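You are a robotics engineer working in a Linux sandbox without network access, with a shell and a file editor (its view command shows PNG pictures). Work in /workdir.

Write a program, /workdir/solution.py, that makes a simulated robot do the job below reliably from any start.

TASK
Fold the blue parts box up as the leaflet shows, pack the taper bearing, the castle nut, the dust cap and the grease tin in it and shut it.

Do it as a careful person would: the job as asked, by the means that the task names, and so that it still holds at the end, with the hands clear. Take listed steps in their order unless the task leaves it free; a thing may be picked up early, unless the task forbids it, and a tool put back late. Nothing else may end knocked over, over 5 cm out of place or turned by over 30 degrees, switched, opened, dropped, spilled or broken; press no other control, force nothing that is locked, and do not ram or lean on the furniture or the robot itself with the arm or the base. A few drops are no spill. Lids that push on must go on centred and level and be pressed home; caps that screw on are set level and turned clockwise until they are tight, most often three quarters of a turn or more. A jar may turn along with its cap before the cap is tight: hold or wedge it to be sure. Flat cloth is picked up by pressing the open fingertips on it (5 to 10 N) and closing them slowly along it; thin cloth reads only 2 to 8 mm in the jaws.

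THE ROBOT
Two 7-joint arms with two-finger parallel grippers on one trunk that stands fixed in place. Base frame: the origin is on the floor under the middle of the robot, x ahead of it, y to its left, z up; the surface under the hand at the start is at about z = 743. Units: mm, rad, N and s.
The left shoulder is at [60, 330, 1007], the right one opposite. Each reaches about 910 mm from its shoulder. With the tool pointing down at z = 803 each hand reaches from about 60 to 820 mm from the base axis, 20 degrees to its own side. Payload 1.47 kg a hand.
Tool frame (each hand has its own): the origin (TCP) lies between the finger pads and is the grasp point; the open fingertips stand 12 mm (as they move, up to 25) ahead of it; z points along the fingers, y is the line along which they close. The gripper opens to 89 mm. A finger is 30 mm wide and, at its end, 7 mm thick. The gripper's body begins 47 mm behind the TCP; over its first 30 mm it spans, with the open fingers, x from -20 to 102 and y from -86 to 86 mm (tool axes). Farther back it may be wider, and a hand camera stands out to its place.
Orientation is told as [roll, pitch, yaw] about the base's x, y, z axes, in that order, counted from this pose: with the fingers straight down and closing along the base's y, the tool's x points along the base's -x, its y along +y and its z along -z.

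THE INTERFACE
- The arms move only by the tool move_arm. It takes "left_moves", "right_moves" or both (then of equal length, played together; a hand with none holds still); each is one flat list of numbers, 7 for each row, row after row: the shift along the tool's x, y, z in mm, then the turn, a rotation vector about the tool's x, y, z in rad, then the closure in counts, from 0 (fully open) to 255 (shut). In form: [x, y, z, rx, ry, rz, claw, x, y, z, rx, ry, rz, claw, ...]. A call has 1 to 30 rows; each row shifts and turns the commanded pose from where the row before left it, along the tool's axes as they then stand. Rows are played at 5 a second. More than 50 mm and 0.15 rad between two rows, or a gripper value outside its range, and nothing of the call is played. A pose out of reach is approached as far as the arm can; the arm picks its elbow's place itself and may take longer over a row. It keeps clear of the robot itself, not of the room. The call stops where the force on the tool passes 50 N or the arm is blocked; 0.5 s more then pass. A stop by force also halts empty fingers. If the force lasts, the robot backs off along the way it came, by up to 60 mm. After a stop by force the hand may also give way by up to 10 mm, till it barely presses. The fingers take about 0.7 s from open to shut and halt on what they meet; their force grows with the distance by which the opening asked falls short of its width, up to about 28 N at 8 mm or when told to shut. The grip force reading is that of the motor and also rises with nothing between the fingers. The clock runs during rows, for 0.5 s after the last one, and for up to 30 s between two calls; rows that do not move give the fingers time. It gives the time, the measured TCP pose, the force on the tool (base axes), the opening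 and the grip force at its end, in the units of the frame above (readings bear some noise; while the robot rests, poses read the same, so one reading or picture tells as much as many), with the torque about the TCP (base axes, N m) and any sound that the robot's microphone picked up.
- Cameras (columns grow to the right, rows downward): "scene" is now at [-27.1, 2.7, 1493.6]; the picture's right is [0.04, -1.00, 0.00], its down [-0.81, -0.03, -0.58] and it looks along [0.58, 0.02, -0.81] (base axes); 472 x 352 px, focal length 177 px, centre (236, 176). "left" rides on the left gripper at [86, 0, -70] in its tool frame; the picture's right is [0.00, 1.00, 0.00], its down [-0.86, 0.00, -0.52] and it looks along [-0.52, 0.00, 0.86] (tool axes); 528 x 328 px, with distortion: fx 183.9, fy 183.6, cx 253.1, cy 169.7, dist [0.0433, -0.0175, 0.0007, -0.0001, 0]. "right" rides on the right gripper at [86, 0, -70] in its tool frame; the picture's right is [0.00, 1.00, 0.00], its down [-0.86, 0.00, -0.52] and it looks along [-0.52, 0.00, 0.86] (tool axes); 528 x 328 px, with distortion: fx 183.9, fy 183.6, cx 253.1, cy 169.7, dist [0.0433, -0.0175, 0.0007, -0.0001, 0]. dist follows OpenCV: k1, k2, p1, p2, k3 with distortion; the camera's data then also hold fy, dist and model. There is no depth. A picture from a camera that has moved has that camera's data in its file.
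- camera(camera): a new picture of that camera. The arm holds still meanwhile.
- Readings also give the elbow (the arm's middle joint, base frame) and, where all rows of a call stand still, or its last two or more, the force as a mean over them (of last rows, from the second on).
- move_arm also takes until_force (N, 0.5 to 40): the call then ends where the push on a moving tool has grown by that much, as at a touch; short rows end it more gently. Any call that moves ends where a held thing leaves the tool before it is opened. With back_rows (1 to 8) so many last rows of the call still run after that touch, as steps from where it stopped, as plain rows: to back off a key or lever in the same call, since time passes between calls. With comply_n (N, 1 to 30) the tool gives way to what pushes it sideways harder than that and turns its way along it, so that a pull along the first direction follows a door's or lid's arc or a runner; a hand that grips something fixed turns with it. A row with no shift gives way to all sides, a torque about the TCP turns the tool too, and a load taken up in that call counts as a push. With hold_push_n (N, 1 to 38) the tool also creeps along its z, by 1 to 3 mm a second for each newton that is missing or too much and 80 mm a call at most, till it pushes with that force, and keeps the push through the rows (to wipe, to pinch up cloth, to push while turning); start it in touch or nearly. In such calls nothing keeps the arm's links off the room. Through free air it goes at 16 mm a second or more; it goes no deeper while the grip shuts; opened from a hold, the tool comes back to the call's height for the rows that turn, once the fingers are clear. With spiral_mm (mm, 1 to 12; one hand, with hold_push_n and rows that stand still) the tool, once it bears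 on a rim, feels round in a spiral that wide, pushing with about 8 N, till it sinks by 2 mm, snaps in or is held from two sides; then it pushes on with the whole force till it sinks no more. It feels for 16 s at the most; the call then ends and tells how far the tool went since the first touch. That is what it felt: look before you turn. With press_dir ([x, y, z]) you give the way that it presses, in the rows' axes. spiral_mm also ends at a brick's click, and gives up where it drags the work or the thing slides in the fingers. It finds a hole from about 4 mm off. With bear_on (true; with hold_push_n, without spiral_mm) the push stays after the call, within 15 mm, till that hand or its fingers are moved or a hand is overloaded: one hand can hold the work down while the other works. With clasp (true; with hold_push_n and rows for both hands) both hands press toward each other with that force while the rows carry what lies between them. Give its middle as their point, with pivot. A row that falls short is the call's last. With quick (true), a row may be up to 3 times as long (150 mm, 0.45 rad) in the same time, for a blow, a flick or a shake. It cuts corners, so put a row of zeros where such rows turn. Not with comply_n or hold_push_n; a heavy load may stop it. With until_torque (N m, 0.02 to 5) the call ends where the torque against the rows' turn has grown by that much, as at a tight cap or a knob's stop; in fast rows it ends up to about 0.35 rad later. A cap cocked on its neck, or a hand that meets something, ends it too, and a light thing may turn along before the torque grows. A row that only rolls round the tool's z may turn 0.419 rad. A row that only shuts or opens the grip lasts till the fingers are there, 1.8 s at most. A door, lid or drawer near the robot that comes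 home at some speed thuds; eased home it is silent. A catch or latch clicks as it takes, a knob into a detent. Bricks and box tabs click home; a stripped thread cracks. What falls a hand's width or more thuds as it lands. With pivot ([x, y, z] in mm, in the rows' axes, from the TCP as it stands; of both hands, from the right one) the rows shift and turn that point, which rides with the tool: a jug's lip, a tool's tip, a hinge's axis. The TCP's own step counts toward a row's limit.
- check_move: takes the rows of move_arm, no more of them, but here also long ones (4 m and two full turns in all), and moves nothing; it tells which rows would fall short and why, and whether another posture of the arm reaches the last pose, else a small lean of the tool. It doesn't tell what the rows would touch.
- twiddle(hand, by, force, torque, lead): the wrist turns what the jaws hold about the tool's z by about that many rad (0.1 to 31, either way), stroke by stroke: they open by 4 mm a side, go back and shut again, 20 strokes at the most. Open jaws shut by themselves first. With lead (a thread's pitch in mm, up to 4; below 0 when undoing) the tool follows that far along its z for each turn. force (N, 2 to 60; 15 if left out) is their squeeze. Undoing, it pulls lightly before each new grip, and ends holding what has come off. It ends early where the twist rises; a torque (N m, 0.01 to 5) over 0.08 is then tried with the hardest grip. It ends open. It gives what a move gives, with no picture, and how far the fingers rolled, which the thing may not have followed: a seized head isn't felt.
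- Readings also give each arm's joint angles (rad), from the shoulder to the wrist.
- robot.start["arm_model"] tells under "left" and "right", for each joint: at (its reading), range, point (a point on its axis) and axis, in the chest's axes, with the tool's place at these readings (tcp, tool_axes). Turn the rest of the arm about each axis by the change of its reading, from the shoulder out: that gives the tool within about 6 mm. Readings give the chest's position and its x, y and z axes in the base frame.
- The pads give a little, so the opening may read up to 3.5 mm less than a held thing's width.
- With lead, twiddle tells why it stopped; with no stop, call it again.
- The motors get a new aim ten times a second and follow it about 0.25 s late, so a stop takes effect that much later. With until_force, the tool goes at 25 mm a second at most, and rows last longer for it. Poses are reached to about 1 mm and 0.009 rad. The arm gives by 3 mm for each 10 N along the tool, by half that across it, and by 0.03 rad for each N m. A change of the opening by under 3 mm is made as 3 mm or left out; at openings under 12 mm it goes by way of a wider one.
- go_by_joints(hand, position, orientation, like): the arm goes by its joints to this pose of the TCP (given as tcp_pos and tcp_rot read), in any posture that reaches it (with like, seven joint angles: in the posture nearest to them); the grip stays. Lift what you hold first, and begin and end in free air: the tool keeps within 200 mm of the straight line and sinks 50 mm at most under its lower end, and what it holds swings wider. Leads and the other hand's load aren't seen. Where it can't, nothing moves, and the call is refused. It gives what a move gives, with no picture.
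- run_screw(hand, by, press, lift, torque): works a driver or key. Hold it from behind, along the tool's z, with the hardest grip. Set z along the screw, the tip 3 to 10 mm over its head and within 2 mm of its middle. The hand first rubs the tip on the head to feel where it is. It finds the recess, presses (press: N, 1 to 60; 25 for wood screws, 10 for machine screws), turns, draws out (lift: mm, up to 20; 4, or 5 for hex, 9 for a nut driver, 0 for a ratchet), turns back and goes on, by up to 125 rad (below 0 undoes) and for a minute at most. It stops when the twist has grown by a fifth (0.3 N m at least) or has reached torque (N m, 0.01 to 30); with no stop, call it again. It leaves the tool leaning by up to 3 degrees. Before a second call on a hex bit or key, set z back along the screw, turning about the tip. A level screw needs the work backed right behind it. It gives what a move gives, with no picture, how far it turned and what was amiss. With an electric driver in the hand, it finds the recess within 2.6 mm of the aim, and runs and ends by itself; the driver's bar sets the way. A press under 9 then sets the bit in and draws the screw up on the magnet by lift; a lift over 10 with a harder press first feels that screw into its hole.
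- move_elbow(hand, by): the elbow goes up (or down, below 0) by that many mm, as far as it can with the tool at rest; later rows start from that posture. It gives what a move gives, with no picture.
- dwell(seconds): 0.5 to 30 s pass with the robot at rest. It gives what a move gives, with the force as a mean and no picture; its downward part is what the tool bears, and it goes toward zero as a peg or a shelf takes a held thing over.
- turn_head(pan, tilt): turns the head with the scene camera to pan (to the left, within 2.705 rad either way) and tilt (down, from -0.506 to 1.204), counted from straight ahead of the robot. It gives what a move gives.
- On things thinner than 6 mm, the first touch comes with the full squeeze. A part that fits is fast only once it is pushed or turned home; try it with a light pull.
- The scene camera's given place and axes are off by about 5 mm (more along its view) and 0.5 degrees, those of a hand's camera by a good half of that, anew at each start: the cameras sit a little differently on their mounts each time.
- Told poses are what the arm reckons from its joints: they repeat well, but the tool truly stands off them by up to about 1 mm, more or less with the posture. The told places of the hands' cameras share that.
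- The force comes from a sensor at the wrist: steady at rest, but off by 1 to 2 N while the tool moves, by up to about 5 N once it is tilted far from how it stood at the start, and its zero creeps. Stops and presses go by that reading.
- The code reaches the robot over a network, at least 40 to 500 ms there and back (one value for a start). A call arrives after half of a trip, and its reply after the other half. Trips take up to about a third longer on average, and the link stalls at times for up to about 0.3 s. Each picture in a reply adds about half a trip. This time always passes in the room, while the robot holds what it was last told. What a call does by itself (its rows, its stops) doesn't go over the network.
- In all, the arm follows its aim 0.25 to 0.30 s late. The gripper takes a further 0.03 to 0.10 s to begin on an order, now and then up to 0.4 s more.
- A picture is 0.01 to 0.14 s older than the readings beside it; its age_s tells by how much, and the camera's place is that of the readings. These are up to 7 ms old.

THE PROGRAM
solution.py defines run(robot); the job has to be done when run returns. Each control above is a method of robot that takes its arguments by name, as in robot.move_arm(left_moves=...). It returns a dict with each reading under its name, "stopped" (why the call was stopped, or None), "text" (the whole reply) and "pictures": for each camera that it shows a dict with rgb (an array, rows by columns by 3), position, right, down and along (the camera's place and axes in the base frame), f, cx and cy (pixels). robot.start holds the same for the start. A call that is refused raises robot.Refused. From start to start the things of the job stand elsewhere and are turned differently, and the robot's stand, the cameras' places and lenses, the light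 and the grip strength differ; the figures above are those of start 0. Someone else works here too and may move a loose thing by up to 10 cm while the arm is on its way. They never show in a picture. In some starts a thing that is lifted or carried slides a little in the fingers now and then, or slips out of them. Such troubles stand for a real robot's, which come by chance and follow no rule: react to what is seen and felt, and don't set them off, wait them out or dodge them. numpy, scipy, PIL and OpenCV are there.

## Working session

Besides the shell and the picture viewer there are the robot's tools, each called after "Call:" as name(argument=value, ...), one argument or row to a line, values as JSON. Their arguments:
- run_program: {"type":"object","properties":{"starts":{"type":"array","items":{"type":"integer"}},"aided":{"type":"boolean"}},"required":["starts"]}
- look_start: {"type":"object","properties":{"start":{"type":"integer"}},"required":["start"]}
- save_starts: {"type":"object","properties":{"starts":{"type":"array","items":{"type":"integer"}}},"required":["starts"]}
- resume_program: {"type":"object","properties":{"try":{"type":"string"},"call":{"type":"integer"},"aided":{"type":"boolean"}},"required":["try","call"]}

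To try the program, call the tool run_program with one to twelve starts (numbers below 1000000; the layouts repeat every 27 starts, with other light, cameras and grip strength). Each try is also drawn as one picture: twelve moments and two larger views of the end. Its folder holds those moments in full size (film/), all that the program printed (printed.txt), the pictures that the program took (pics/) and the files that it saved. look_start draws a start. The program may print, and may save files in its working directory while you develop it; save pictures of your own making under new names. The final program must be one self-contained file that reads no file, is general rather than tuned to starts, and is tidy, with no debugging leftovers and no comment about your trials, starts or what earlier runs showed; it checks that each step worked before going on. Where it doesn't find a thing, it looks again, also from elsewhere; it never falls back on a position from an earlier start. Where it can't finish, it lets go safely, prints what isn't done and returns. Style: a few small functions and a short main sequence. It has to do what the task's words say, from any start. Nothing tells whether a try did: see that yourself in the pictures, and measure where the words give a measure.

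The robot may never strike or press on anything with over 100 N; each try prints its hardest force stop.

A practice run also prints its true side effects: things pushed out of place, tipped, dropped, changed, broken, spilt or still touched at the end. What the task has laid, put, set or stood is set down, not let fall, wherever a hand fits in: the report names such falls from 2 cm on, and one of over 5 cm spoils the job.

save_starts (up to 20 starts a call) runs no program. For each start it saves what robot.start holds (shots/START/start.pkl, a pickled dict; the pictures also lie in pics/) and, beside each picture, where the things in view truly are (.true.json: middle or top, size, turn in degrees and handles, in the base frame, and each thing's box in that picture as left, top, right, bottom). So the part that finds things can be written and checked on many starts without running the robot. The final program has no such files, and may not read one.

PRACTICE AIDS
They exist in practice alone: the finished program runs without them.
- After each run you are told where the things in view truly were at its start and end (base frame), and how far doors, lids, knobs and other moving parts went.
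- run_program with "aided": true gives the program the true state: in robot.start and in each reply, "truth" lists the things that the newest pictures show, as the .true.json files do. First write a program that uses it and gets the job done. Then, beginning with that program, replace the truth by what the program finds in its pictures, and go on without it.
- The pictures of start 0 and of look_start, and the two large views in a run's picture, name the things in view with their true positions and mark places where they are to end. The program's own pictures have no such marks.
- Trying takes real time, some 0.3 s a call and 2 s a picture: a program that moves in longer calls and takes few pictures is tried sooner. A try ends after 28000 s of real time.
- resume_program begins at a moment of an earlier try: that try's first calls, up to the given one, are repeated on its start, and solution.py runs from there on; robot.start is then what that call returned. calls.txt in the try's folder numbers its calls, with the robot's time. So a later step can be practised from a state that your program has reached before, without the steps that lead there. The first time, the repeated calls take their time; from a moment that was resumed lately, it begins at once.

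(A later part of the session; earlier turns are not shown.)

```bash
cd /workdir && cat dev/lib.py dev/tray.py
```

```text
import numpy as np, pickle, json
from scipy.spatial.transform import Rotation as Rot
np.set_printoptions(precision=1,suppress=True,linewidth=200)
R0=np.diag([-1.,1,-1])
rad=np.radians
def rpy(r,p,y): return Rot.from_euler('xyz',[r,p,y]).as_matrix()@R0
def to_rpy(R): return Rot.from_matrix(R@R0).as_euler('xyz')
def ori(cam,lu=0,lv=0):
    """tool pointing down, camera toward azimuth cam (deg from +u), top leaning toward +u, +v by deg"""
    return Rot.from_rotvec(rad([-lv,lu,0])).as_matrix()@rpy(0,0,rad(cam-180))
def claw_of(gap): return float(np.clip(255*(1-gap/88.9),0,255))
def tip_len(gap): return float(np.interp(gap,[0,20,40,60,75,89],[24.1,25,23.8,20.8,17,11.8]))
PTS=np.array([[0,0,0],[0,0,0],[0,0,293],[52.5,0,293],[-25,0,635.5],[-25,0,635.5],[-101,0,732.5]])
GIVE=np.array([2,.85,.5,1.3,3.5,.9,1])*1e-6
def jac(h,q):
    sg=1 if h=='left' else -1
    R=np.eye(3); t=np.array([60,330*sg,1007.]); P=[];A=[]
    for i,p in enumerate(PTS):
        a=np.array([0,1.,0]) if i%2 else np.array([0,0,-sg*1.])
        P.append(R@p+t); A.append(R@a); R=R@Rot.from_rotvec(a*q[i]).as_matrix(); t=P[-1]-R@p
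    tip=R@[-101,0,882.4]+t
    return np.cross(A,tip-np.array(P)).T
class Bot:
    def give(s,h,F):
        J=s.B.T@jac(h,s.last[h+'_joint angles']); F=np.array(F,float); return J@(GIVE*(J.T@F))+F*[.24,.24,.29]
    def hold(s,h,u,v,R=None,n=36,w=3):
        s.go(h,[u,v,w+7],R,None,15); s.go(h,[u,v,w-8],None,None,1.5,until_force=3)
        d=s.cmd[h][1].T@s.B@s.give(h,[0,0,-1])
        s.move(**{h:[(s.aim(h),)]*7},hold_push_n=n,bear_on=True,press_dir=[float(x) for x in d/np.linalg.norm(d)]); s.show(h,'hold')
    def wait(s,t): s.upd(s.r.dwell(seconds=t))
    def __init__(s,robot):
        s.r=robot; s.last=robot.start; s.cmd={}; s.gap={}; s.T={}
        if 'left_tcp_pos' not in s.last: s.upd(s.last); s.last=robot.dwell(seconds=0.5)
        s.upd(s.last)
        s.o=np.zeros(3); s.B=np.eye(3)
        for h in('left','right'):
            s.cmd[h]=s.pose(h); s.gap[h]=s.last[h+'_opening'] if s.last[h+'_opening']>4 else 0
    def upd(s,r):
        if 'left_tcp_pos' in r: s.last=r
        s.fresh=[]
        for t in r.get('truth') or []:
            n=t['name'].replace('blue parts box','').strip(); s.T[n]=t; s.fresh.append(n)
        for l in r['text'].split('\n'):
            if not l.startswith(('left_','right_','time','chest','head','taken','left joints allow','right joints allow','truth','stops so far')): 'changed by as much' in l or print('   >>',l[:300])
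        return r
    def frame(s):
        T=s.T; a=rad(T['']['yaw'])
        if 'left side' in s.fresh and 'right side' in s.fresh:
            d=np.array(T['right side']['pivot'])-T['left side']['pivot']; a=(np.arctan2(d[1],d[0])+a)/2
        s.B=Rot.from_rotvec([0,0,a]).as_matrix(); s.o=np.r_[T['']['centre'][:2],s.o[2] or T['']['foot_top_z'][0]]
    def angles(s,tag=''): print('  ANG',tag,s.ang())
    def ang(s):
        ab=lambda n:''.join(w[0] for w in n.split()).upper() if ' ' in n else n
        return (' '.join(f"{ab(n)}={s.T[n]['now']:.1f}" for n in sorted(s.fresh) if 'now' in s.T[n] and abs(s.T[n]['now'])>0.3)+f" box {s.B.T@(s.T['']['centre']-s.o)} {s.T['']['yaw']:.0f} {s.T['']['tilt']}")
    def pose(s,h): return np.array(s.last[h+'_tcp_pos'],float), rpy(*s.last[h+'_tcp_rot'])
    def tip(s,h):
        p,R=s.pose(h); return s.B.T@(p+R[:,2]*tip_len(s.last[h+'_opening'])-s.o)
    def force(s,h): return s.B.T@np.array(s.last[h+'_ft_force'])
    def show(s,h,tag=''):
        print(f"{tag} t={s.last['time']} {h} tip",s.tip(h),'F',s.force(h),'gap',s.last[h+'_opening'],s.ang())
    def rows(s,h,wps):
        rows=[]; p0,Ra=s.cmd[h]; g0=s.gap[h]
        for w in wps:
            t,R,g,step=(list(w)+[None]*3)[:4]
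            R=Ra if R is None else s.B@R; g=g0 if g is None else g; step=step or 40
            t=s.o+s.B@np.array(t,float); t0=p0+Ra[:,2]*tip_len(g0)
            rv=Rot.from_matrix(Ra.T@R).as_rotvec()
            n=max(1,int(np.ceil(max(np.linalg.norm(t-t0)/step,np.linalg.norm(rv)/0.14)-1e-6)))
            Rs=Ra
            for i in range(1,n+1):
                Ri=Rs@Rot.from_rotvec(rv*i/n).as_matrix(); gi=g0+(g-g0)*i/n
                pi=t0+(t-t0)*i/n-Ri[:,2]*tip_len(gi)
                rows.append(list(Ra.T@(pi-p0))+list(rv/n)+[claw_of(gi)]); p0,Ra=pi,Ri
            g0=g
        s.cmd[h]=(p0,Ra); s.gap[h]=g0
        return rows
    def aim(s,h):
        p,R=s.cmd[h]; return s.B.T@(p+R[:,2]*tip_len(s.gap[h])-s.o)
    def unhold(s,h,w=70):
        s.cmd[h]=(s.pose(h)[0]-s.B@s.give(h,s.force(h)),s.cmd[h][1])
        s.go(h,s.tip(h)+[0,0,6],None,None,8); e=s.tip(h)-s.aim(h)
        if np.linalg.norm(e)>2.5: print('   unhold err',e)
        s.cmd[h]=s.pose(h); s.go(h,np.r_[s.tip(h)[:2],w])
    def move(s,left=None,right=None,**kw):
        start=dict(s.cmd)
        rs={h:s.rows(h,w) for h,w in(('left',left),('right',right)) if w}
        n=max(map(len,rs.values()))
        for h,r in rs.items(): r+=[[0]*6+[r[-1][6]]]*(n-len(r))
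        for i in range(0,n,30):
            s.upd(s.r.move_arm(**{h+'_moves':[float(x) for q in r[i:i+30] for x in q] for h,r in rs.items()},**kw))
            if s.last['stopped']:
                if 'passed its limit' in s.last['stopped']:
                    for h in rs: s.show(h,'HARD')
                    s.pic('left'); s.pic('right'); raise RuntimeError('hard stop')
                for h in rs: s.cmd[h]=(s.pose(h)[0],s.cmd[h][1] if np.allclose(s.cmd[h][1],start[h][1]) else s.pose(h)[1])
                break
        if not s.last['stopped'] and 'hold_push_n' not in kw:
            for h in rs:
                e=s.pose(h)[0]-s.cmd[h][0]
                if np.linalg.norm(s.force(h))<1.5:
                    if np.linalg.norm(e)>4: print('   off aim',h,s.B.T@e)
                    s.cmd[h]=(s.cmd[h][0]+0.3*e,Rot.from_rotvec(0.3*Rot.from_matrix(s.pose(h)[1]@s.cmd[h][1].T).as_rotvec()).as_matrix()@s.cmd[h][1])
        return s.last
    def go(s,h,*w,**kw): return s.move(**{h:[w]},**kw)
    def jump(s,h,t,R,like=None):
        R=s.B@R; p=s.o+s.B@np.array(t,float)-R[:,2]*tip_len(s.gap[h])
        sg=1 if h=='left' else -1
        if like is None:
            az=np.arctan2(p[1]-330*sg,p[0]-60); yaw=np.arctan2(-R[1,0],-R[0,0])
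            like=[-sg*az,0,0,1.7,0,1.2,float(np.clip((sg*(yaw-az))%(2*np.pi)-np.pi,-3,3))]
        s.upd(s.r.go_by_joints(hand=h,position=[float(x) for x in p],orientation=[float(x) for x in to_rpy(R)],like=[float(x) for x in like]))
        s.cmd[h]=(p,R)
    def pic(s,c):
        return s.upd(s.r.camera(camera=c))['pictures'][c]

import builtins
_log=open('log.txt','w')
def print(*a): builtins.print(*a,file=_log,flush=True)
_dat=open('dat.pkl','wb')
HAND={1:'right',-1:'left'}
W=np.array([0,0,1.]); U=np.array([1.,0,0]); V=np.array([0,1.,0])
def cs(a): return np.cos(rad(a)),np.sin(rad(a))
def pry(b,h,hinge,out,L,cam,top=54,push=14,bend=4.5):
    R=ori(cam,5*out[0],5*out[1]); hinge=np.array(hinge,float)
    p=hinge+out*(L+6-30)
    b.frame(); b.move(**{h:[(p+W*40,R,60),(p+W*10,None,None,12)]})
    b.go(h,p-W*6,None,None,1.5,until_force=3); z=b.tip(h)[2]; b.show(h,'table')
    b.go(h,p-out*18+W*(z-0.5),None,None,1,until_force=6); b.show(h,'edge')
    e=b.tip(h); e[2]=z
    b.move(**{h:[(e-W*1.5,),(e+b.give(h,-out*push)*[1,1,0]-W*1.5,None,None,2)]}); b.show(h,'pushed')
    def P(a,push,bend):
        c,s=cs(a); r=out*c+W*s; t=W*c-out*s; g=b.give(h,-r*push+t*bend)
        return e+L*(r-out)+g*[1,1,min(1,a/12)]
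    for a0,a1 in ((0,30),(33,54),(57,top)):
        if a1>a0: b.move(**{h:[(P(a,push,bend*min(1,a/20)),) for a in np.arange(a0,a1+1,3)]}); b.show(h,'pried')
    b.move(**{h:[(P(top,push,bend)+out*12,None,None,3),(P(top,push,bend)+out*45,None,None,8)]}); b.show(h,'let go')
def side(b,s,v=0,top=156):
    h=HAND[s]; out=U*s; hinge=np.array([106.5*s,v,0])
    pry(b,h,hinge,out,43.2,90); b.frame()
    b.move(**{h:[(hinge+out*62+W*45,ori(90),0),(hinge+out*62+W*45,),(hinge+out*62+W*45,),(hinge+out*56+W*3,None,None,10)]})
    def P(a):
        c,n=cs(a)
        if a<=90: return hinge+out*(9+43.2*c+1.5*n)+W*max(2.5,1.5+43.2*n-14-5*c)
        return hinge+out*(7+33*c+1.5*n)+W*(33*n-1.5*c+1.5)+b.give(h,(W*c-out*n)*np.interp(a,[135,147],[4,22]))
    b.move(**{h:[(P(a),) for a in np.linspace(15,135,21)]}); b.show(h,'side 135')
    b.move(**{h:[(P(a),) for a in np.linspace(137,top,10)]}); b.show(h,'side top'); b.wait(5); b.show(h,'side over')
    b.move(**{h:[(P(a),) for a in np.linspace(top,75,12)]+[(P(75)+W*35,)]}); b.show(h,'side free')
def ear(b,s,f,top=150):
    h=HAND[s]; hinge=np.array([106.5*s,68.1*f,0])
    def P(a):
        c,n=cs(a); e=V*f*c-U*s*n; m=U*s*c+V*f*n
        corner=np.array([12*np.clip(m[0]*3,-1,1),15*np.clip(m[1]*3,-1,1),0])
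        return hinge+e*(36+corner@e)+m*(12*abs(m[0])+15*abs(m[1])+1.5)+W*np.interp(a,[-10,30],[22,8])
    b.frame(); b.move(**{h:[(P(-55)+W*40,ori(90),0),(P(-55),None,None,10)]})
    for a0,a1 in((-45,50),(60,100),(110,top)):
        b.move(**{h:[(P(a),) for a in np.linspace(a0,a1,7)]}); b.show(h,f'ear {a1}')
    b.wait(5)
    b.move(**{h:[(P(a),) for a in np.linspace(top,70,8)]+[(P(70)+W*55,)]}); b.show(h,'ear free')
def front(b,h='right',cam=0,u=25):
    R=ori(cam,8,0)
    pry(b,h,[u,-117,0],-V,46,cam,top=75,push=13,bend=6); b.frame()
    def L(v,w,g=0,step=6): return (np.array([u,v-g/2,w],float),R,g,step)
    b.move(**{h:[L(-180,60)]*3+[L(-180,5,0,12)]})
    def arc(c,r,a,dv,dw): return c[0]-r*cs(a)[0]+dv,c[1]+r*cs(a)[1]+dw
    b.move(**{h:[L(*arc((-71.5,1.5),80,a,-12,-22)) for a in np.linspace(18,65,12)]}); b.show(h,'f2')
    b.move(**{h:[L(*arc((-71.5,1.5),68,a,-10,-5)) for a in np.linspace(65,90,6)]}); b.show(h,'f3')
    b.move(**{h:[L(*arc((-71.5,1.5),66,a,-8,0)) for a in np.linspace(95,110,6)]}); b.show(h,'f4'); b.pic(h)
def roll(b,h='right',cam=0,u=25):
    def P(a,r=31):
        c,s=cs(a); return np.array([u,-67+r*c+2*s+7*np.clip(a/10,-1,1),46-r*s+2*c+2])
    for a in (-20,-10,0,10,20,30,40,50,60,70,80,90):
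        b.go(h,P(a),None,None,2); b.show(h,f'roll {a}')
        if a in (0,30,60,90): b.pic(h)
def lock(b,h='right',cam=0,u=20):
    def O(v,w,gap,lean,step=4):
        c,s=cs(lean); return (np.array([u,v+gap/2*c,w+gap/2*s]),ori(cam,0,-lean),gap,step)
    b.frame()
    b.move(**{h:[O(-115,60,86,25,30),O(-115,60,86,25),O(-112,22,86,25,10)]}); b.show(h,'l0')
    b.move(**{h:[O(-90,31,86,25),O(-72,35,86,25)]}); b.show(h,'l1')
    b.move(**{h:[O(-72,35+k*.01,g,25) for k,g in enumerate((78,70,62,54,46,40))]}); b.show(h,'l2'); b.pic(h)
    for a in ((-74,36,40,10),(-75,32,40,0),(-75,22,36,0),(-75,14,32,0),(-75,8,28,0),(-75,6,24,0),(-74,6,18,0),(-74,6,12,0),(-68,6,0,0),(-68,9,0,0),(-68,12,0,0),(-68,15,0,0),(-68,6,0,0)):
        b.move(**{h:[O(*a)]}); b.show(h,f'l {a}'); print(b.last[h+'_grip_force'])
    b.pic(h)
    b.move(**{h:[O(-88,6,40,0),O(-88,6,40,0),O(-88,80,40,0,15)]}); b.show(h); b.pic(h)
OUT={1:0,-1:180}
def take_wall(b,s,u=62,lean=0):
    h=HAND[s]; b.frame(); p=np.array([u*s,-68.1,0]); R=ori(OUT[s],lean*s,0)
    b.move(**{h:[(p+W*75,R,40),(p+W*12,None,None,12)]}); b.go(h,p+W*12,None,0); b.go(h,p+W*10); b.show(h,'wall')
def leave_wall(b,s):
    h=HAND[s]; p=b.tip(h); b.move(**{h:[(p,None,40)]*3+[(p+W*70,None,None,20),(p+W*110+U*s*90,)]})
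def rot(axis,a): return Rot.from_rotvec(np.array(axis,float)*rad(a)).as_matrix()
def swing(p,R,c,axis,angles):
    c=np.array(c,float); return [(c+rot(axis,a)@(p-c),rot(axis,a)@R) for a in angles]
BACK=np.array([0,71.5,1.5])
def lidpt(u,r,a): return BACK+U*u+r*(V*cs(a)[0]+W*cs(a)[1])
def raise_lid(b,s=1):
    h,o=HAND[s],HAND[-s]; b.frame(); p=b.aim(o); Ro=b.B.T@b.cmd[o][1]; c=[0,-73,0]
    R=ori(OUT[-s],35*s,0)
    b.move(**{o:swing(p,Ro,c,U,np.linspace(0,17,10)),h:[([185*s,135,90],R,88)]}); b.show(o,'tilted')
    b.move(**{h:[([170*s,135,36],None,None,12),([130*s,135,36],None,None,6)]}); b.show(h,'under'); b.pic(h)
    Q=lambda a:lidpt(130*s,125,a)-W*40*cs(a)[0]-V*43
    p0=b.aim(h)
    b.move(**{o:swing(p,Ro,c,U,np.linspace(17,-1,12)),h:[(p0+(Q(45)-p0)*k,) for k in np.linspace(0,1,12)]}); b.show(h,'down'); b.show(o)
    b.move(**{h:[(Q(a),) for a in np.linspace(45,100,14)]}); b.show(h,'up'); b.wait(3)
def take_wing(b,s):
    h=HAND[s]; R=ori(OUT[-s],30*s,0); p=lidpt(124*s,130,89); g0=b.gap[h]
    b.move(**{h:[(p-V*g*.47,R,g) for g in (g0*.85,g0*.7,g0*.5,g0*.3,g0*.15,0,0,0)]}); b.show(h,'pinch')
def fold_wing(b,s,top=118):
    h=HAND[s]; R=ori(OUT[-s],30*s,0); p=lidpt(124*s,130,89)
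    c=lidpt(102*s,0,89); ax=-s*(lidpt(0,1,89)-BACK)
    b.move(**{h:swing(p,R,c,ax,np.linspace(0,top,18))}); b.wait(5); b.show(h,'top')
    b.move(**{h:swing(p,R,c,ax,np.linspace(top,68,8))}); b.show(h,'back')
def reach_in(b,h,p,R,gap=50):
    b.move(**{h:[(p-R[:,2]*70,R,gap),(p,None,None,12)]}); b.go(h,p,None,0); b.show(h,'took')
def draw_out(b,h,gap=22):
    q=b.aim(h); z=b.B.T@b.cmd[h][1][:,2]
    b.move(**{h:[(q,None,gap)]*4+[(q-z*60,None,None,12)]})
def flaps(b):
    take_wing(b,1); fold_wing(b,1)
    leave_wall(b,-1); b.jump('left',[-170,60,210],ori(0,-30,0)); reach_in(b,'left',lidpt(-124,130,89),ori(0,-30,0)); b.pic('left')
    draw_out(b,'right'); b.go('right',[170,0,200]); b.jump('right',[120,-68,150],ori(0)); take_wall(b,1)
    fold_wing(b,-1)
    leave_wall(b,1); b.go('right',[120,-20,260]); p=lidpt(55,188,89); R=ori(0,0,1); reach_in(b,'right',p,R); b.pic('right'); b.pic('scene')
    draw_out(b,'left'); b.go('left',[-170,0,200]); b.jump('left',[-130,-68,150],ori(180,-15,0)); take_wall(b,-1,70,15)
    def T(a,t):
        q,S=swing(p,R,lidpt(0,176.1,89),U,[t])[0]
        return swing(q,S,BACK,U,[a-89])[0]
    for k0,k1 in ((0,.5),(.5,.8),(.8,1)):
        b.move(right=[T(89-54*k,132*k) for k in np.linspace(k0,k1,9)]); b.pic('scene'); b.show('right','tuck')
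    b.wait(5); b.pic('right')
    b.move(right=[T(35+7*k,132-55*k) for k in np.linspace(0,1,9)]); draw_out(b,'right'); b.pic('right'); b.pic('scene'); b.show('right','free')
```

```bash
cd /workdir && cat dev/lid.py dev/e15.py dev/e16.py; cat dev/L dev/LL dev/M
```

```text
def top(b,s,w=166):
    h=HAND[s]; R=ori(OUT[s],20*s,0); p=np.array([55.*s,73,w])
    b.jump(h,p-R[:,2]*110,R); b.move(**{h:[(p-R[:,2]*75,R,50),(p,None,None,12)]}); b.go(h,p,None,0); b.show(h,'top')
def wing(b,s,v=73):
    h=HAND[s]; R=ori(OUT[-s],30*s,0); p=np.array([124.*s,v,131]); c=[102.6*s,v,0]
    b.move(**{h:swing(p,R,c,-s*W,np.linspace(0,105,16))}); b.wait(3); b.show(h,'turned')
    b.move(**{h:swing(p,R,c,-s*W,np.linspace(105,60,7))}); draw_out(b,h); b.show(h,'out')
    R=ori(OUT[-s],45*s,0); gap=30; vc=v+4.5-gap/2; P=lambda u,v:np.array([u*s,v,128])
    b.move(**{h:[(P(165,vc)+W*25,R,gap),(P(140,vc),),(P(80,vc),None,None,4)]}); b.show(h,'c0')
    b.move(**{h:[(P(80,v+1.5-g/2),None,g) for g in (26,22,18,14,14)]}); b.wait(5); b.show(h,'held')
    b.move(**{h:[(P(80,v+3-g/2),None,g) for g in (22,32,42,52,52)]+[(P(135,v-23)+W*20,None,None,10)]}); b.pic(h); b.show(h,'free')
    b.go(h,P(170,v-23)+W*90)
def flaps(b):
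    take_wing(b,1); leave_wall(b,-1); b.go('left',[-160,-30,260]); top(b,-1); wing(b,1); top(b,1)
    draw_out(b,'left',30); b.go('left',[-170,60,250]); b.jump('left',[-170,60,210],ori(0,-30,0)); reach_in(b,'left',np.array([-124.,73,131]),ori(0,-30,0)); wing(b,-1)
    b.jump('left',[-130,-68,150],ori(180,-15,0)); b.pic('left'); take_wall(b,-1,70,15)
    h='right'; p=b.aim(h); b.move(right=[(p-V*g/2,None,g) for g in (4,8,14,14)]); p=lidpt(45,188,89); R=ori(0,0,1)
    b.move(right=[(p-V*6,R,None,6)]+[(p-V*g/2,R,g) for g in (8,0,0,0)]); b.show(h,'tuck')
    def T(a,t):
        q,S=swing(p,R,lidpt(0,176.1,89),U,[t])[0]
        return swing(q,S,BACK,U,[a-89])[0]
    b.move(right=[T(89-39*k,90*k) for k in np.linspace(0,1,20)]); b.wait(3); b.show(h,'tuck')
    b.move(right=[T(50,90-38*k) for k in np.linspace(0,1,7)]); draw_out(b,h); b.pic(h); b.pic('scene'); b.show(h,'free')
def pack(b,h,name,uv):
    t=b.T[name]; p=b.B.T@(np.array(t['centre'])-b.o); p[2]=4; R=ori(90); d=t['size'][0]
    b.move(**{h:[(p+W*110,R,d+26),(p+W*30,),(p,None,None,10)]}); b.go(h,p,None,d-8); b.show(h,'picked '+name)
    q=np.array([*uv,7.]); b.move(**{h:[(p+W*90,),(q+W*90,),(q+W*10,None,None,15)]})
    b.go(h,q-W*5,None,None,2,until_force=3); b.show(h,'set'); q=b.aim(h)+W*1
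    b.move(**{h:[(q,None,d+8)]*3+[(q+W*100,None,None,20),(q+W*150+U*np.sign(uv[0])*150,)]})
def run(robot):
    b=Bot(robot); b.frame(); b.gap['left']=0
    raise_lid(b); flaps(b); leave_wall(b,-1); b.pic('scene'); b.frame()
    for s,h in HAND.items(): b.jump(h,[220*s,-60,200],ori(90))
    b.pic('scene')
    pack(b,'right','grease tin',(45,28)); pack(b,'right','dust cap',(45,-26))
    pack(b,'left','castle nut',(-45,-26)); pack(b,'left','taper bearing',(-45,24))
    b.pic('scene'); b.show('left')
def run(robot):
    b=Bot(robot); b.frame(); h='right'; u=25
    b.gap['left']=0
    b.jump('left',[-60,-100,110],ori(180,-30,-15))
    b.move(left=[([-15,-92,34],None,0,12),([-15,-82,34],None,None,4)]); b.show('left','stop')
    HL=np.array([u,71.5,44.6])
    def on_lid(e,r): return HL+r*(W*cs(e)[1]-V*cs(e)[0])+1.5*(W*cs(e)[0]+V*cs(e)[1])
    def rear(p,lean,g=60,step=6):
        R=ori(0,0,-lean); return (p-g/2*(V*cs(lean)[0]+W*cs(lean)[1]),R,g,step)
    def two(p,q):
        d=p-np.array([u,*q]); return rear(p,np.degrees(np.arctan2(d[2],d[1])),np.linalg.norm(d),3)
    def A(a): return rear(lidpt(u,177.6,a)+V*np.interp(a,[43,70],[12,2])-W*13,np.interp(a,[43,70],[12,3]))
    p,R=A(43)[:2]; p=p+V*12
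    b.jump(h,p+W*80-V*60,R)
    b.move(right=[(p+W*62-V*12,R,60),(p,None,None,12)])
    b.move(right=[A(a) for a in np.linspace(43,85,14)]); b.show(h,'85'); b.pic(h)
    r=lambda e:np.interp(e,[20,60,90],[104,100,118])
    for e0,e1 in ((90,70),(70,45),(45,32),(32,21)):
        b.move(right=[rear(on_lid(e,r(e)),0,66) for e in np.linspace(e0,e1,6)],until_force=15); b.show(h,f'e{e1}')
        if b.last['stopped']: return
        if e1==45: b.pic(h); b.go('left',[-150,-110,70])
    b.pic(h); b.frame()
    b.move(left=[([-160,100,70],ori(180,-30,8)),([-20,105,60],),([-15,100,22],None,None,10),([-15,84,22],None,None,4)]); b.show('left','back')
    def tuck(k):
        e=21-2*k; t=49+42*k; c=HL+V*5*k+133*(W*cs(e)[1]-V*cs(e)[0]); c=c-26*(V*cs(t-e)[0]+W*cs(t-e)[1])+1.5*(W*cs(t-e)[0]-V*cs(t-e)[1])
        return two(on_lid(e,101)+V*5*k,c[1:]),c
    for k0,k1 in ((-.1,.4),(.4,.7),(.7,1)):
        b.move(right=[tuck(k)[0] for k in np.linspace(k0,k1,5)]); b.show(h,f'tuck {tuck(k1)[1]}')
    b.pic(h)
    c=tuck(1)[1]
    b.move(right=[two(on_lid(13.5,101)+V*5,(c[1],50))],until_force=10); b.show(h,'in'); b.pic(h)
    b.move(right=[rear(on_lid(13.5-3*k,101)+V*5,27*(1-k),42+28*k) for k in np.linspace(0,1,6)]); b.show(h,'opened')
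    b.move(right=[rear(on_lid(-6,101)+V*5,0,70,3)],until_force=10); b.show(h,'down'); b.wait(10); b.show(h,'waited')
    p=b.aim(h)
    for k in (6,12,50):
        b.go(h,p+W*k,None,None,3); b.show(h,f'up {k}')
    b.go('left',[-100,120,120])
    for t in (5,10,30): b.wait(t); b.show(h,'end')
    b.pic(h); b.pic('scene')
#!/bin/bash
# show the log of the n-th last run
cd /workdir; d=$(ls -d runs/* | tail -${1:-1} | head -1); echo $d; cat $d/log.txt
#!/bin/bash
/workdir/dev/L | cut -c1-260 | sed -E 's/ (LFE|RFE|LS|RS|FW|IW|WT)=[-0-9.]+//g'
#!/usr/bin/env python3
# montage of the last run's pictures: M [count] [scale] [run]
import sys,glob
from PIL import Image,ImageDraw
n=int(sys.argv[1]) if len(sys.argv)>1 else 6; sc=float(sys.argv[2]) if len(sys.argv)>2 else 1.4
d=glob.glob(f'/workdir/runs/{sys.argv[3]}*')[0] if len(sys.argv)>3 else sorted(glob.glob('/workdir/runs/*'))[-1]
fs=sorted(glob.glob(d+'/pics/*.png'))[-n:]
w,h=int(528*sc),int(328*sc); c=max(1,min(len(fs),int(1650/w)))
M=Image.new('RGB',(c*w,-(-len(fs)//c)*h))
for k,f in enumerate(fs):
    i=Image.open(f)
    if 'scene' in f: i=i.crop((104,90,368,254))
    i=i.resize((w,h),Image.LANCZOS); ImageDraw.Draw(i).text((4,4),f.split('/')[-1],fill='red'); M.paste(i,(k%c*w,k//c*h))
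M.save('/workdir/dev/m.png')
```

```bash
cd /workdir && for r in 020 021 022 023 024 025; do echo "=== $r"; ls runs/${r}*; sed -n '/^def run/,$p' runs/${r}*/solution.py; done; echo; sed -n '/^def roll/,/^def lock/p' runs/023*/solution.py | head -40; cat dev/t1.py
```

```text
=== 020
calls.txt
dat.pkl
film
film.png
log.txt
pics
printed.txt
solution.py
def run(robot):
    b=Bot(robot); b.frame(); h='right'; u=25; R=ori(0,8,0)
    def P(a,r=33):
        c,s=cs(a); return np.array([u,-66+r*c+2*s+7*np.clip(a/10,-1,1),46-r*s+2*c+2])
    for a in (-20,-10,0,10,20,30,40,50,60,70,80,90):
        b.go(h,P(a),None,None,2); b.show(h,f'roll {a}')
        if a in (0,30,60,90): b.pic(h)
=== 021
calls.txt
dat.pkl
film
film.png
log.txt
pics
printed.txt
solution.py
def run(robot):
    b=Bot(robot); b.frame()
    side(b,1)
    b.unhold('left'); b.frame(); b.move(left=[([-130,0,60],)],right=[([60,0,70],)])
    b.hold('right',60,0)
    side(b,-1)
    ear(b,-1,-1)
    b.unhold('right'); b.frame(); b.move(left=[([-55,25,70],ori(90,-15,0))],right=[([130,-100,70],)])
    b.hold('left',-55,25)
    ear(b,1,-1)
    b.go('right',[25,-160,100],ori(0)); b.pic('right')
    front(b); roll(b)
=== 022
calls.txt
dat.pkl
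film
film.png
log.txt
pics
printed.txt
solution.py
def run(robot):
    b=Bot(robot); b.frame(); h='right'; u=25
    b.cmd[h]=(b.pose(h)[0]-b.B@b.give(h,b.force(h)),b.B@ori(0,8,0))
    for v,w in ((-54,12),(-56,8),(-58,7),(-60,7),(-62,7),(-64,7),(-66,7),(-68,7),(-70,7),(-72,7)):
        b.go(h,[u,v,w],None,None,2); b.show(h,f'push {v}')
    b.pic(h)
    b.move(right=[([u,-40,10],None,None,4),([u,-30,80],)]); b.show(h); b.pic(h)
    print(b.last['text'][:1500])
=== 023
calls.txt
dat.pkl
film
film.png
log.txt
pics
printed.txt
solution.py
def run(robot):
    b=Bot(robot); b.frame(); h='right'; u=25
    b.cmd[h]=(b.pose(h)[0]-b.B@b.give(h,b.force(h)),b.B@ori(0,8,0))
    for v,w in ((-29,20),(-30,12),(-33,7),(-37,5),(-41,4),(-45,3),(-49,3),(-53,3),(-57,3),(-61,3),(-64,3),(-67,3)):
        b.go(h,[u,v,w],None,None,2); b.show(h,f'push {v}')
    b.pic(h)
    b.move(right=[([u,-40,10],None,None,4),([u,-30,80],)]); b.show(h); b.pic(h)
=== 024
calls.txt
dat.pkl
film
film.png
log.txt
pics
printed.txt
solution.py
def run(robot):
    b=Bot(robot); b.frame(); lock(b)
=== 025
calls.txt
dat.pkl
film
film.png
log.txt
pics
printed.txt
solution.py
def run(robot):
    b=Bot(robot); b.frame(); h='right'
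    b.move(right=[([20,-68,60],ori(0),0)]*4+[([20,-68,50],None,None,5)])
    b.go(h,[20,-68,35],None,None,2,until_force=4); b.show(h,'top'); e=b.tip(h)
    for n in (10,20,30,40):
        b.go(h,e+b.give(h,-W*n),None,None,2); b.show(h,'press')
    b.go(h,[20,-68,80]); b.show(h,'free')
    b.unhold('left'); b.go('left',[-150,60,80],ori(90))
    take_wall(b,1); b.pic('scene')
    ear(b,-1,1)
    leave_wall(b,1); take_wall(b,-1)
    ear(b,1,1)
    b.go('right',[190,150,120]); b.pic('right'); b.pic('scene'); b.show('right')

def roll(b,h='right',cam=0,u=25):
    def P(a,r=31):
        c,s=cs(a); return np.array([u,-67+r*c+2*s+7*np.clip(a/10,-1,1),46-r*s+2*c+2])
    for a in (-20,-10,0,10,20,30,40,50,60,70,80,90):
        b.go(h,P(a),None,None,2); b.show(h,f'roll {a}')
        if a in (0,30,60,90): b.pic(h)
def run(robot):
    b=Bot(robot); b.frame(); h='right'; u=25
    b.cmd[h]=(b.pose(h)[0]-b.B@b.give(h,b.force(h)),b.B@ori(0,8,0))
    for v,w in ((-29,20),(-30,12),(-33,7),(-37,5),(-41,4),(-45,3),(-49,3),(-53,3),(-57,3),(-61,3),(-64,3),(-67,3)):
        b.go(h,[u,v,w],None,None,2); b.show(h,f'push {v}')
    b.pic(h)
    b.move(right=[([u,-40,10],None,None,4),([u,-30,80],)]); b.show(h); b.pic(h)
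exec(open('src/a_model.py').read()+open('src/b_vision.py').read())
import pickle
np.set_printoptions(precision=2,suppress=True,linewidth=200)
poses=pickle.load(open('dev/poses.pkl','rb'))
us=np.arange(-170,170,.25); vs=np.arange(300,-180,-.25); G=np.stack([*np.meshgrid(us,vs),np.full((len(vs),len(us)),3.)],-1)
acc=0;wt=0; F=[]
for i in range(27):
    s=pickle.load(open(f'shots/{i}/start.pkl','rb')); o,u,v=poses[i]
    import json,glob
    t=[t for f in glob.glob(f'shots/{i}/pics/*.true.json') for t in json.load(open(f))['things'] if t['name']=='blue parts box'][0]
    pose=vec(o[0],o[1],t['foot_top_z'][0],np.degrees(np.arctan2(u[1],u[0]))); placed=place_panels(pose,{})
    for c in('left','right'):
        cam=s['pictures'][c]; fix=np.zeros(6)
        for reach in (8,4,3):
            m,n=match_edges(cam,fix,placed,reach)
            fix=least_squares(lambda f:np.r_[edge_errors(cam,f,placed,m),f/vec(3,3,3,.3,.3,.3)],fix,loss='soft_l1',f_scale=.7).x
        e=edge_errors(cam,fix,placed,m)
        if len(e)<100: continue
        if i<8: print(i,c,n,len(e),e.std().round(2),fix)
        F.append(fix)
        R,t=placed[None]; P=G@R.T+t; im=sample(cam['rgb'].astype(np.float32),project(cam,P,fix))
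        ok=cv2.erode((im.sum(-1)>150).astype(np.uint8),np.ones((25,25)))*(300/np.linalg.norm(P-cam['position'],axis=-1))**6
        acc=acc+im*ok[...,None]; wt=wt+ok
print(np.mean(F,0),np.std(F,0))
acc=acc+acc[:,::-1]; wt=wt+wt[:,::-1]
im=(acc/(wt[...,None]+1e-9)*1.4).clip(0,255).astype(np.uint8)
for n,(p,c,o,ol) in PANELS.items():
    cv2.polylines(im,[np.array([((u+170)*4-.5,(300-v)*4) for u,v in ol]).round().astype(np.int32)],True,(255,255,0))
im=im[:,680:]
cv2.imwrite('dev/m.png',np.hstack([im[:960],im[960:]])[...,::-1])
```

```bash
cd /workdir && for r in 023 024 025; do echo "=== $r"; cut -c1-250 runs/${r}*/log.txt; done
```

```text
=== 023
push -29 t=186.8 right tip [ 24.9 -27.2  23.5] F [0.2 0.3 5.8] gap 0.0 FW=90.6 IW=26.1 LBE=-41.6 LFE=90.6 LS=90.5 RBE=-41.3 RFE=90.7 RS=90.5 WT=98.6 box [0. 0. 1.] -91 0
push -30 t=188.4 right tip [ 25.6 -26.8  16.9] F [1.6 2.  5.8] gap 0.0 FW=87.7 IW=32.9 LBE=-41.6 LFE=89.5 LS=90.5 RBE=-41.3 RFE=89.5 RS=90.5 WT=98.1 box [ 0. -1.  1.] -91 0
push -33 t=189.6 right tip [ 25.5 -29.4  11.6] F [1.6 1.5 5.8] gap 0.0 FW=88.1 IW=42.3 LBE=-41.6 LFE=89.5 LS=90.6 RBE=-41.3 RFE=89.5 RS=90.6 WT=98.2 box [ 0. -1.  1.] -91 0
push -37 t=190.8 right tip [ 25.2 -32.7   8.5] F [-0.3  3.5  3.8] gap 0.0 FW=88.3 IW=49.7 LBE=-41.6 LFE=89.5 LS=90.6 RBE=-41.3 RFE=89.5 RS=90.6 WT=98.1 box [ 0. -1.  1.] -91 0
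push -41 t=192.0 right tip [ 25.3 -36.    6. ] F [0.4 4.7 1.6] gap 0.0 FW=88.4 IW=56.3 LBE=-41.6 LFE=89.5 LS=90.6 RBE=-41.3 RFE=89.5 RS=90.6 WT=98.0 box [ 0. -1.  1.] -91 0
push -45 t=193.4 right tip [ 25.2 -38.    5.8] F [0.2 7.5 1.1] gap 0.0 FW=88.5 IW=59.6 LBE=-41.6 LFE=89.5 LS=90.6 RBE=-41.3 RFE=89.5 RS=90.6 WT=97.8 box [ 0. -1.  1.] -92 0
push -49 t=194.4 right tip [ 25.1 -40.9   6.6] F [-1.5 10.8  0.1] gap 0.0 FW=88.5 IW=60.2 LBE=-41.6 LFE=89.5 LS=90.6 RBE=-41.3 RFE=89.5 RS=90.6 WT=97.4 box [ 0.1 -3.   1. ] -92 0
push -53 t=195.4 right tip [ 25.2 -43.    6.9] F [-1.3 12.1  0.1] gap 0.0 FW=88.5 IW=60.6 LBE=-41.6 LFE=89.5 LS=90.6 RBE=-41.3 RFE=89.5 RS=90.6 WT=97.1 box [ 1.1 -5.   1. ] -93 0
push -57 t=196.4 right tip [ 24.9 -45.9   7.5] F [-1.8 14.4  0.4] gap 0.0 FW=88.5 IW=60.8 LBE=-41.6 LFE=89.5 LS=90.6 RBE=-41.3 RFE=89.5 RS=90.6 WT=97.0 box [ 1.1 -7.   1. ] -94 0
push -61 t=197.3 right tip [ 24.9 -48.6   8.1] F [-2.  15.8  0. ] gap 0.0 FW=88.5 IW=61.0 LBE=-41.6 LFE=89.5 LS=90.6 RBE=-41.3 RFE=89.5 RS=90.6 WT=96.8 box [ 1.2 -9.   1. ] -95 0
push -64 t=198.3 right tip [ 24.6 -50.9   8.4] F [-1.8 16.8 -0.3] gap 0.0 FW=88.5 IW=61.3 LBE=-41.6 LFE=89.5 LS=90.6 RBE=-41.3 RFE=89.5 RS=90.6 WT=96.6 box [  2.2 -11.    1. ] -95 0
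push -67 t=199.3 right tip [ 24.5 -53.    8.7] F [-2.3 18.1  0.3] gap 0.0 FW=88.5 IW=61.6 LBE=-41.6 LFE=89.5 LS=90.6 RBE=-41.3 RFE=89.5 RS=90.6 WT=96.4 box [  2.2 -12.    1. ] -96 0
 t=202.6 right tip [ 24.1 -31.   79.2] F [ 0.6 -0.5  0.4] gap 0.0 FW=52.3 IW=34.0 LBE=-41.6 LFE=87.6 LS=90.6 RBE=-41.3 RFE=87.6 RS=90.6 WT=57.3 box [  2.3 -13.    1. ] -96 0
=== 024
l0 t=205.9 right tip [ 19.9 -73.   41.7] F [ 1.  -0.1  0.3] gap 85.5 FW=52.3 IW=34.0 LBE=-41.6 LFE=87.6 LS=90.6 RFE=87.6 RS=90.6 WT=57.3 box [-0.1  1.   1. ] -96 0
l1 t=208.7 right tip [ 19.7 -34.1  53.7] F [ 1.2 -3.7  0.4] gap 86.4 FW=86.5 IW=34.0 LBE=-41.6 LFE=89.4 LS=90.5 RBE=-41.3 RFE=89.4 RS=90.6 WT=57.2 box [-0.1  1.   1. ] -96 0
l2 t=210.5 right tip [ 19.8 -54.5  44. ] F [ 1.3 -2.5 -0.7] gap 40.8 FW=86.8 IW=34.0 LBE=-41.6 LFE=89.4 LS=90.5 RFE=89.4 RS=90.5 WT=57.2 box [-0.1  1.   1. ] -96 0
l (-74, 36, 40, 10) t=211.6 right tip [ 20.6 -53.5  40.6] F [ 1.9 -1.7  1.3] gap 40.5 FW=87.0 IW=35.7 LBE=-41.6 LFE=89.4 LS=90.5 RFE=89.4 RS=90.5 WT=65.7 box [-0.1  1.   1. ] -96 0
0.8
l (-75, 32, 40, 0) t=212.5 right tip [ 19.6 -54.8  33.2] F [ 1.2 -1.6  1.9] gap 40.5 FW=85.0 IW=41.2 LBE=-41.6 LFE=89.3 LS=90.5 RFE=89.3 RS=90.5 WT=77.8 box [-0.1  1.   1. ] -96 0
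0.6
l (-75, 22, 36, 0) t=213.7 right tip [ 19.8 -56.2  24. ] F [0.1 0.  3. ] gap 36.3 FW=85.8 IW=46.6 LBE=-41.6 LFE=89.4 LS=90.5 RFE=89.4 RS=90.5 WT=85.9 box [-0.1  1.   1. ] -96 0
0.6
l (-75, 14, 32, 0) t=214.9 right tip [ 19.6 -57.7  16.1] F [0.5 0.8 3.2] gap 30.3 FW=88.0 IW=50.4 LBE=-41.6 LFE=89.5 LS=90.5 RFE=89.5 RS=90.5 WT=94.8 box [-0.1  1.   1. ] -96 0
0.4
l (-75, 8, 28, 0) t=215.9 right tip [ 19.7 -59.1  10. ] F [0.5 1.7 3.5] gap 27.6 FW=88.4 IW=56.1 LBE=-41.6 LFE=89.5 LS=90.5 RFE=89.5 RS=90.5 WT=97.1 box [-0.1  1.   1. ] -96 0
0.7
l (-75, 6, 24, 0) t=217.2 right tip [ 19.8 -59.9   8.4] F [0.6 2.9 4.3] gap 24.3 FW=88.5 IW=60.2 LBE=-41.6 LFE=89.5 LS=90.5 RFE=89.5 RS=90.5 WT=97.3 box [-0.1  1.   1. ] -96 0
1.8
l (-74, 6, 18, 0) t=218.6 right tip [ 19.5 -60.6   8.5] F [-0.5  6.2  1.3] gap 22.8 FW=88.5 IW=68.1 LBE=-41.6 LFE=89.5 LS=90.5 RFE=89.5 RS=90.5 WT=91.9 box [-0.1  1.   1. ] -96 0
14.4
l (-74, 6, 12, 0) t=220.1 right tip [ 19.8 -63.    8.5] F [0.3 5.3 3.7] gap 17.7 FW=88.6 IW=89.6 LBE=-41.6 LFE=89.5 LS=90.5 RFE=89.5 RS=90.5 WT=78.2 box [-0.1  1.   1. ] -96 0
17.0
l (-68, 6, 0, 0) t=221.4 right tip [ 19.8 -66.6   8.5] F [1.4 0.1 5.9] gap 9.3 FW=89.9 IW=109.2 LBE=-41.6 LFE=89.6 LS=90.5 RFE=89.6 RS=90.5 WT=71.0 box [-0.1  1.   1. ] -96 0
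25.8
l (-68, 9, 0, 0) t=222.2 right tip [ 19.8 -66.6   8.5] F [-1.   2.3  0.6] gap 9.3 FW=89.9 IW=108.7 LBE=-41.6 LFE=89.6 LS=90.5 RFE=89.6 RS=90.5 WT=71.5 box [-0.1  1.   1. ] -96 0
26.1
l (-68, 12, 0, 0) t=223.0 right tip [ 19.8 -66.6   8.5] F [-2.5  4.1 -4.7] gap 9.3 FW=89.9 IW=108.6 LBE=-41.6 LFE=89.6 LS=90.5 RFE=89.6 RS=90.5 WT=71.6 box [-0.1  1.   1. ] -96 0
26.1
l (-68, 15, 0, 0) t=223.8 right tip [ 19.9 -66.6   8.6] F [ -4.7   6.6 -10.7] gap 9.3 FW=89.9 IW=108.6 LBE=-41.6 LFE=89.6 LS=90.5 RFE=89.6 RS=90.5 WT=71.7 box [-0.1  1.   1. ] -96 0
25.8
l (-68, 6, 0, 0) t=225.0 right tip [ 19.9 -66.6   8.5] F [1.9 0.  5.4] gap 9.3 FW=89.9 IW=108.2 LBE=-41.6 LFE=89.6 LS=90.5 RFE=89.6 RS=90.5 WT=72.1 box [-0.1  1.   1. ] -96 0
26.2
 t=228.1 right tip [ 20.5 -68.   80.5] F [ 0.6 -0.4  0.3] gap 40.5 FW=89.5 IW=101.5 LBE=-41.6 LFE=89.6 LS=90.5 RFE=89.6 RS=90.5 WT=77.3 box [-0.1  1.   1. ] -96 0
=== 025
   >> heard: click, click
top t=231.4 right tip [ 19.8 -68.3  47.7] F [ 0.9 -0.3  0.6] gap 0.0 FW=89.4 IW=98.0 LBE=-41.6 LFE=89.6 LS=90.5 RFE=89.6 RS=90.5 WT=80.9 box [-0.1  1.   1. ] -96 0
press t=232.8 right tip [ 19.6 -67.8  46.9] F [ 1.  -1.2 10. ] gap 0.0 FW=89.4 IW=98.0 LBE=-41.6 LFE=89.6 LS=90.5 RFE=89.6 RS=90.5 WT=80.9 box [-0.1  1.   1. ] -96 0
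press t=234.2 right tip [ 19.5 -67.7  46.6] F [ 1.4 -0.3 19.4] gap 0.0 FW=89.4 IW=95.1 LBE=-41.6 LFE=89.6 LS=90.5 RFE=89.6 RS=90.5 WT=83.9 box [-0.1  1.   1. ] -96 0
press t=235.6 right tip [ 19.4 -67.5  46. ] F [ 2.  -0.6 29.8] gap 0.0 FW=89.7 IW=89.7 LBE=-41.6 LFE=89.6 LS=90.5 RFE=89.6 RS=90.5 WT=89.3 box [-0.1  1.   1. ] -96 0
press t=237.0 right tip [ 19.4 -67.7  45.8] F [ 0.2  0.4 39.1] gap 0.0 FW=89.4 IW=87.1 LBE=-41.6 LFE=89.6 LS=90.5 RFE=89.6 RS=90.5 WT=92.0 box [-0.1  1.   1. ] -96 0
free t=238.2 right tip [ 19.5 -68.6  78.8] F [ 0.8 -0.5  0.3] gap 0.0 FW=89.3 IW=87.1 LBE=-41.6 LFE=89.6 LS=90.5 RFE=89.6 RS=90.5 WT=92.0 box [-0.1  1.   1. ] -96 0
wall t=247.7 right tip [ 61.9 -67.7  10. ] F [ 2.  -0.5  5.1] gap 9.6 FW=89.4 IW=88.4 LBE=-41.6 LFE=89.6 LS=90.5 RBE=-41.3 RFE=89.6 RS=90.5 WT=92.3 box [-0.1  1.   1. ] -96 0
ear 50 t=251.4 left tip [-91.6 107.8   8.3] F [-0.3  0.7  0.2] gap 0.0 FW=89.9 IW=88.4 LBE=43.4 LS=90.5 RFE=89.6 RS=90.5 WT=92.3 box [ 0.1 -1.   1. ] -96 0
ear 100 t=253.4 left tip [-64.4  79.5   8.1] F [-0.2  0.4 -0.2] gap 0.0 FW=89.9 IW=88.4 LBE=94.7 LS=90.5 RFE=89.6 RS=90.5 WT=92.3 box [-0.8 -2.1  1. ] -96 0
ear 150 t=255.4 left tip [-75.6  52.9   8.4] F [ 0.8  0.5 -0.3] gap 0.0 FW=89.9 IW=88.4 LBE=138.1 LFE=89.6 LS=90.5 RFE=89.6 RS=90.5 WT=92.3 box [-0.8 -2.1  1. ] -95 0
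ear free t=263.5 left tip [-85.4  96.6  63.2] F [-0.1 -0.2 -0.1] gap 0.0 FW=89.8 IW=88.4 LBE=79.8 LFE=89.6 LS=90.5 RFE=89.6 RS=90.5 WT=92.3 box [-0.9 -1.1  1. ] -96 0
wall t=273.7 left tip [-60.9 -67.9  10.7] F [ 0.3 -0.5  2.1] gap 9.6 FW=89.5 IW=89.7 LBE=79.8 LFE=89.6 LS=90.5 RBE=-41.3 RFE=89.6 RS=90.5 WT=91.0 box [0.9 1.1 1. ] -96 0
ear 50 t=279.5 right tip [ 91.4 107.6   7.5] F [1.3 0.3 0. ] gap 0.0 FW=89.5 IW=89.7 LFE=89.6 LS=90.5 RBE=41.8 RS=90.5 WT=91.0 box [-1.  -0.1  1. ] -96 0
ear 100 t=281.6 right tip [64.1 79.3  7.8] F [0.1 0.5 0.5] gap 0.0 FW=89.5 IW=89.7 LFE=89.6 LS=90.5 RBE=97.8 RS=90.5 WT=91.0 box [ 0.1 -1.   1. ] -96 0
ear 150 t=283.6 right tip [74.9 52.6  7.7] F [0.  0.  0.3] gap 0.0 FW=89.5 IW=89.7 LFE=89.6 LS=90.5 RBE=144.3 RFE=89.6 RS=90.5 WT=91.0 box [ 0.1 -1.   1. ] -96 0
ear free t=291.9 right tip [85.  96.9 63. ] F [ 0.4 -0.3  0.7] gap 0.0 FW=89.4 IW=89.7 LFE=89.6 LS=90.5 RBE=84.0 RFE=89.6 RS=90.5 WT=91.0 box [0. 0. 1.] -96 0
 t=293.3 right tip [189.5 150.4 119.8] F [ 0.5 -0.4  0.5] gap 0.0 FW=89.5 IW=89.7 LBE=79.8 LFE=89.6 LS=90.5 RBE=84.0 RFE=89.6 WT=91.0 box [0. 0. 1.] -96 0
```

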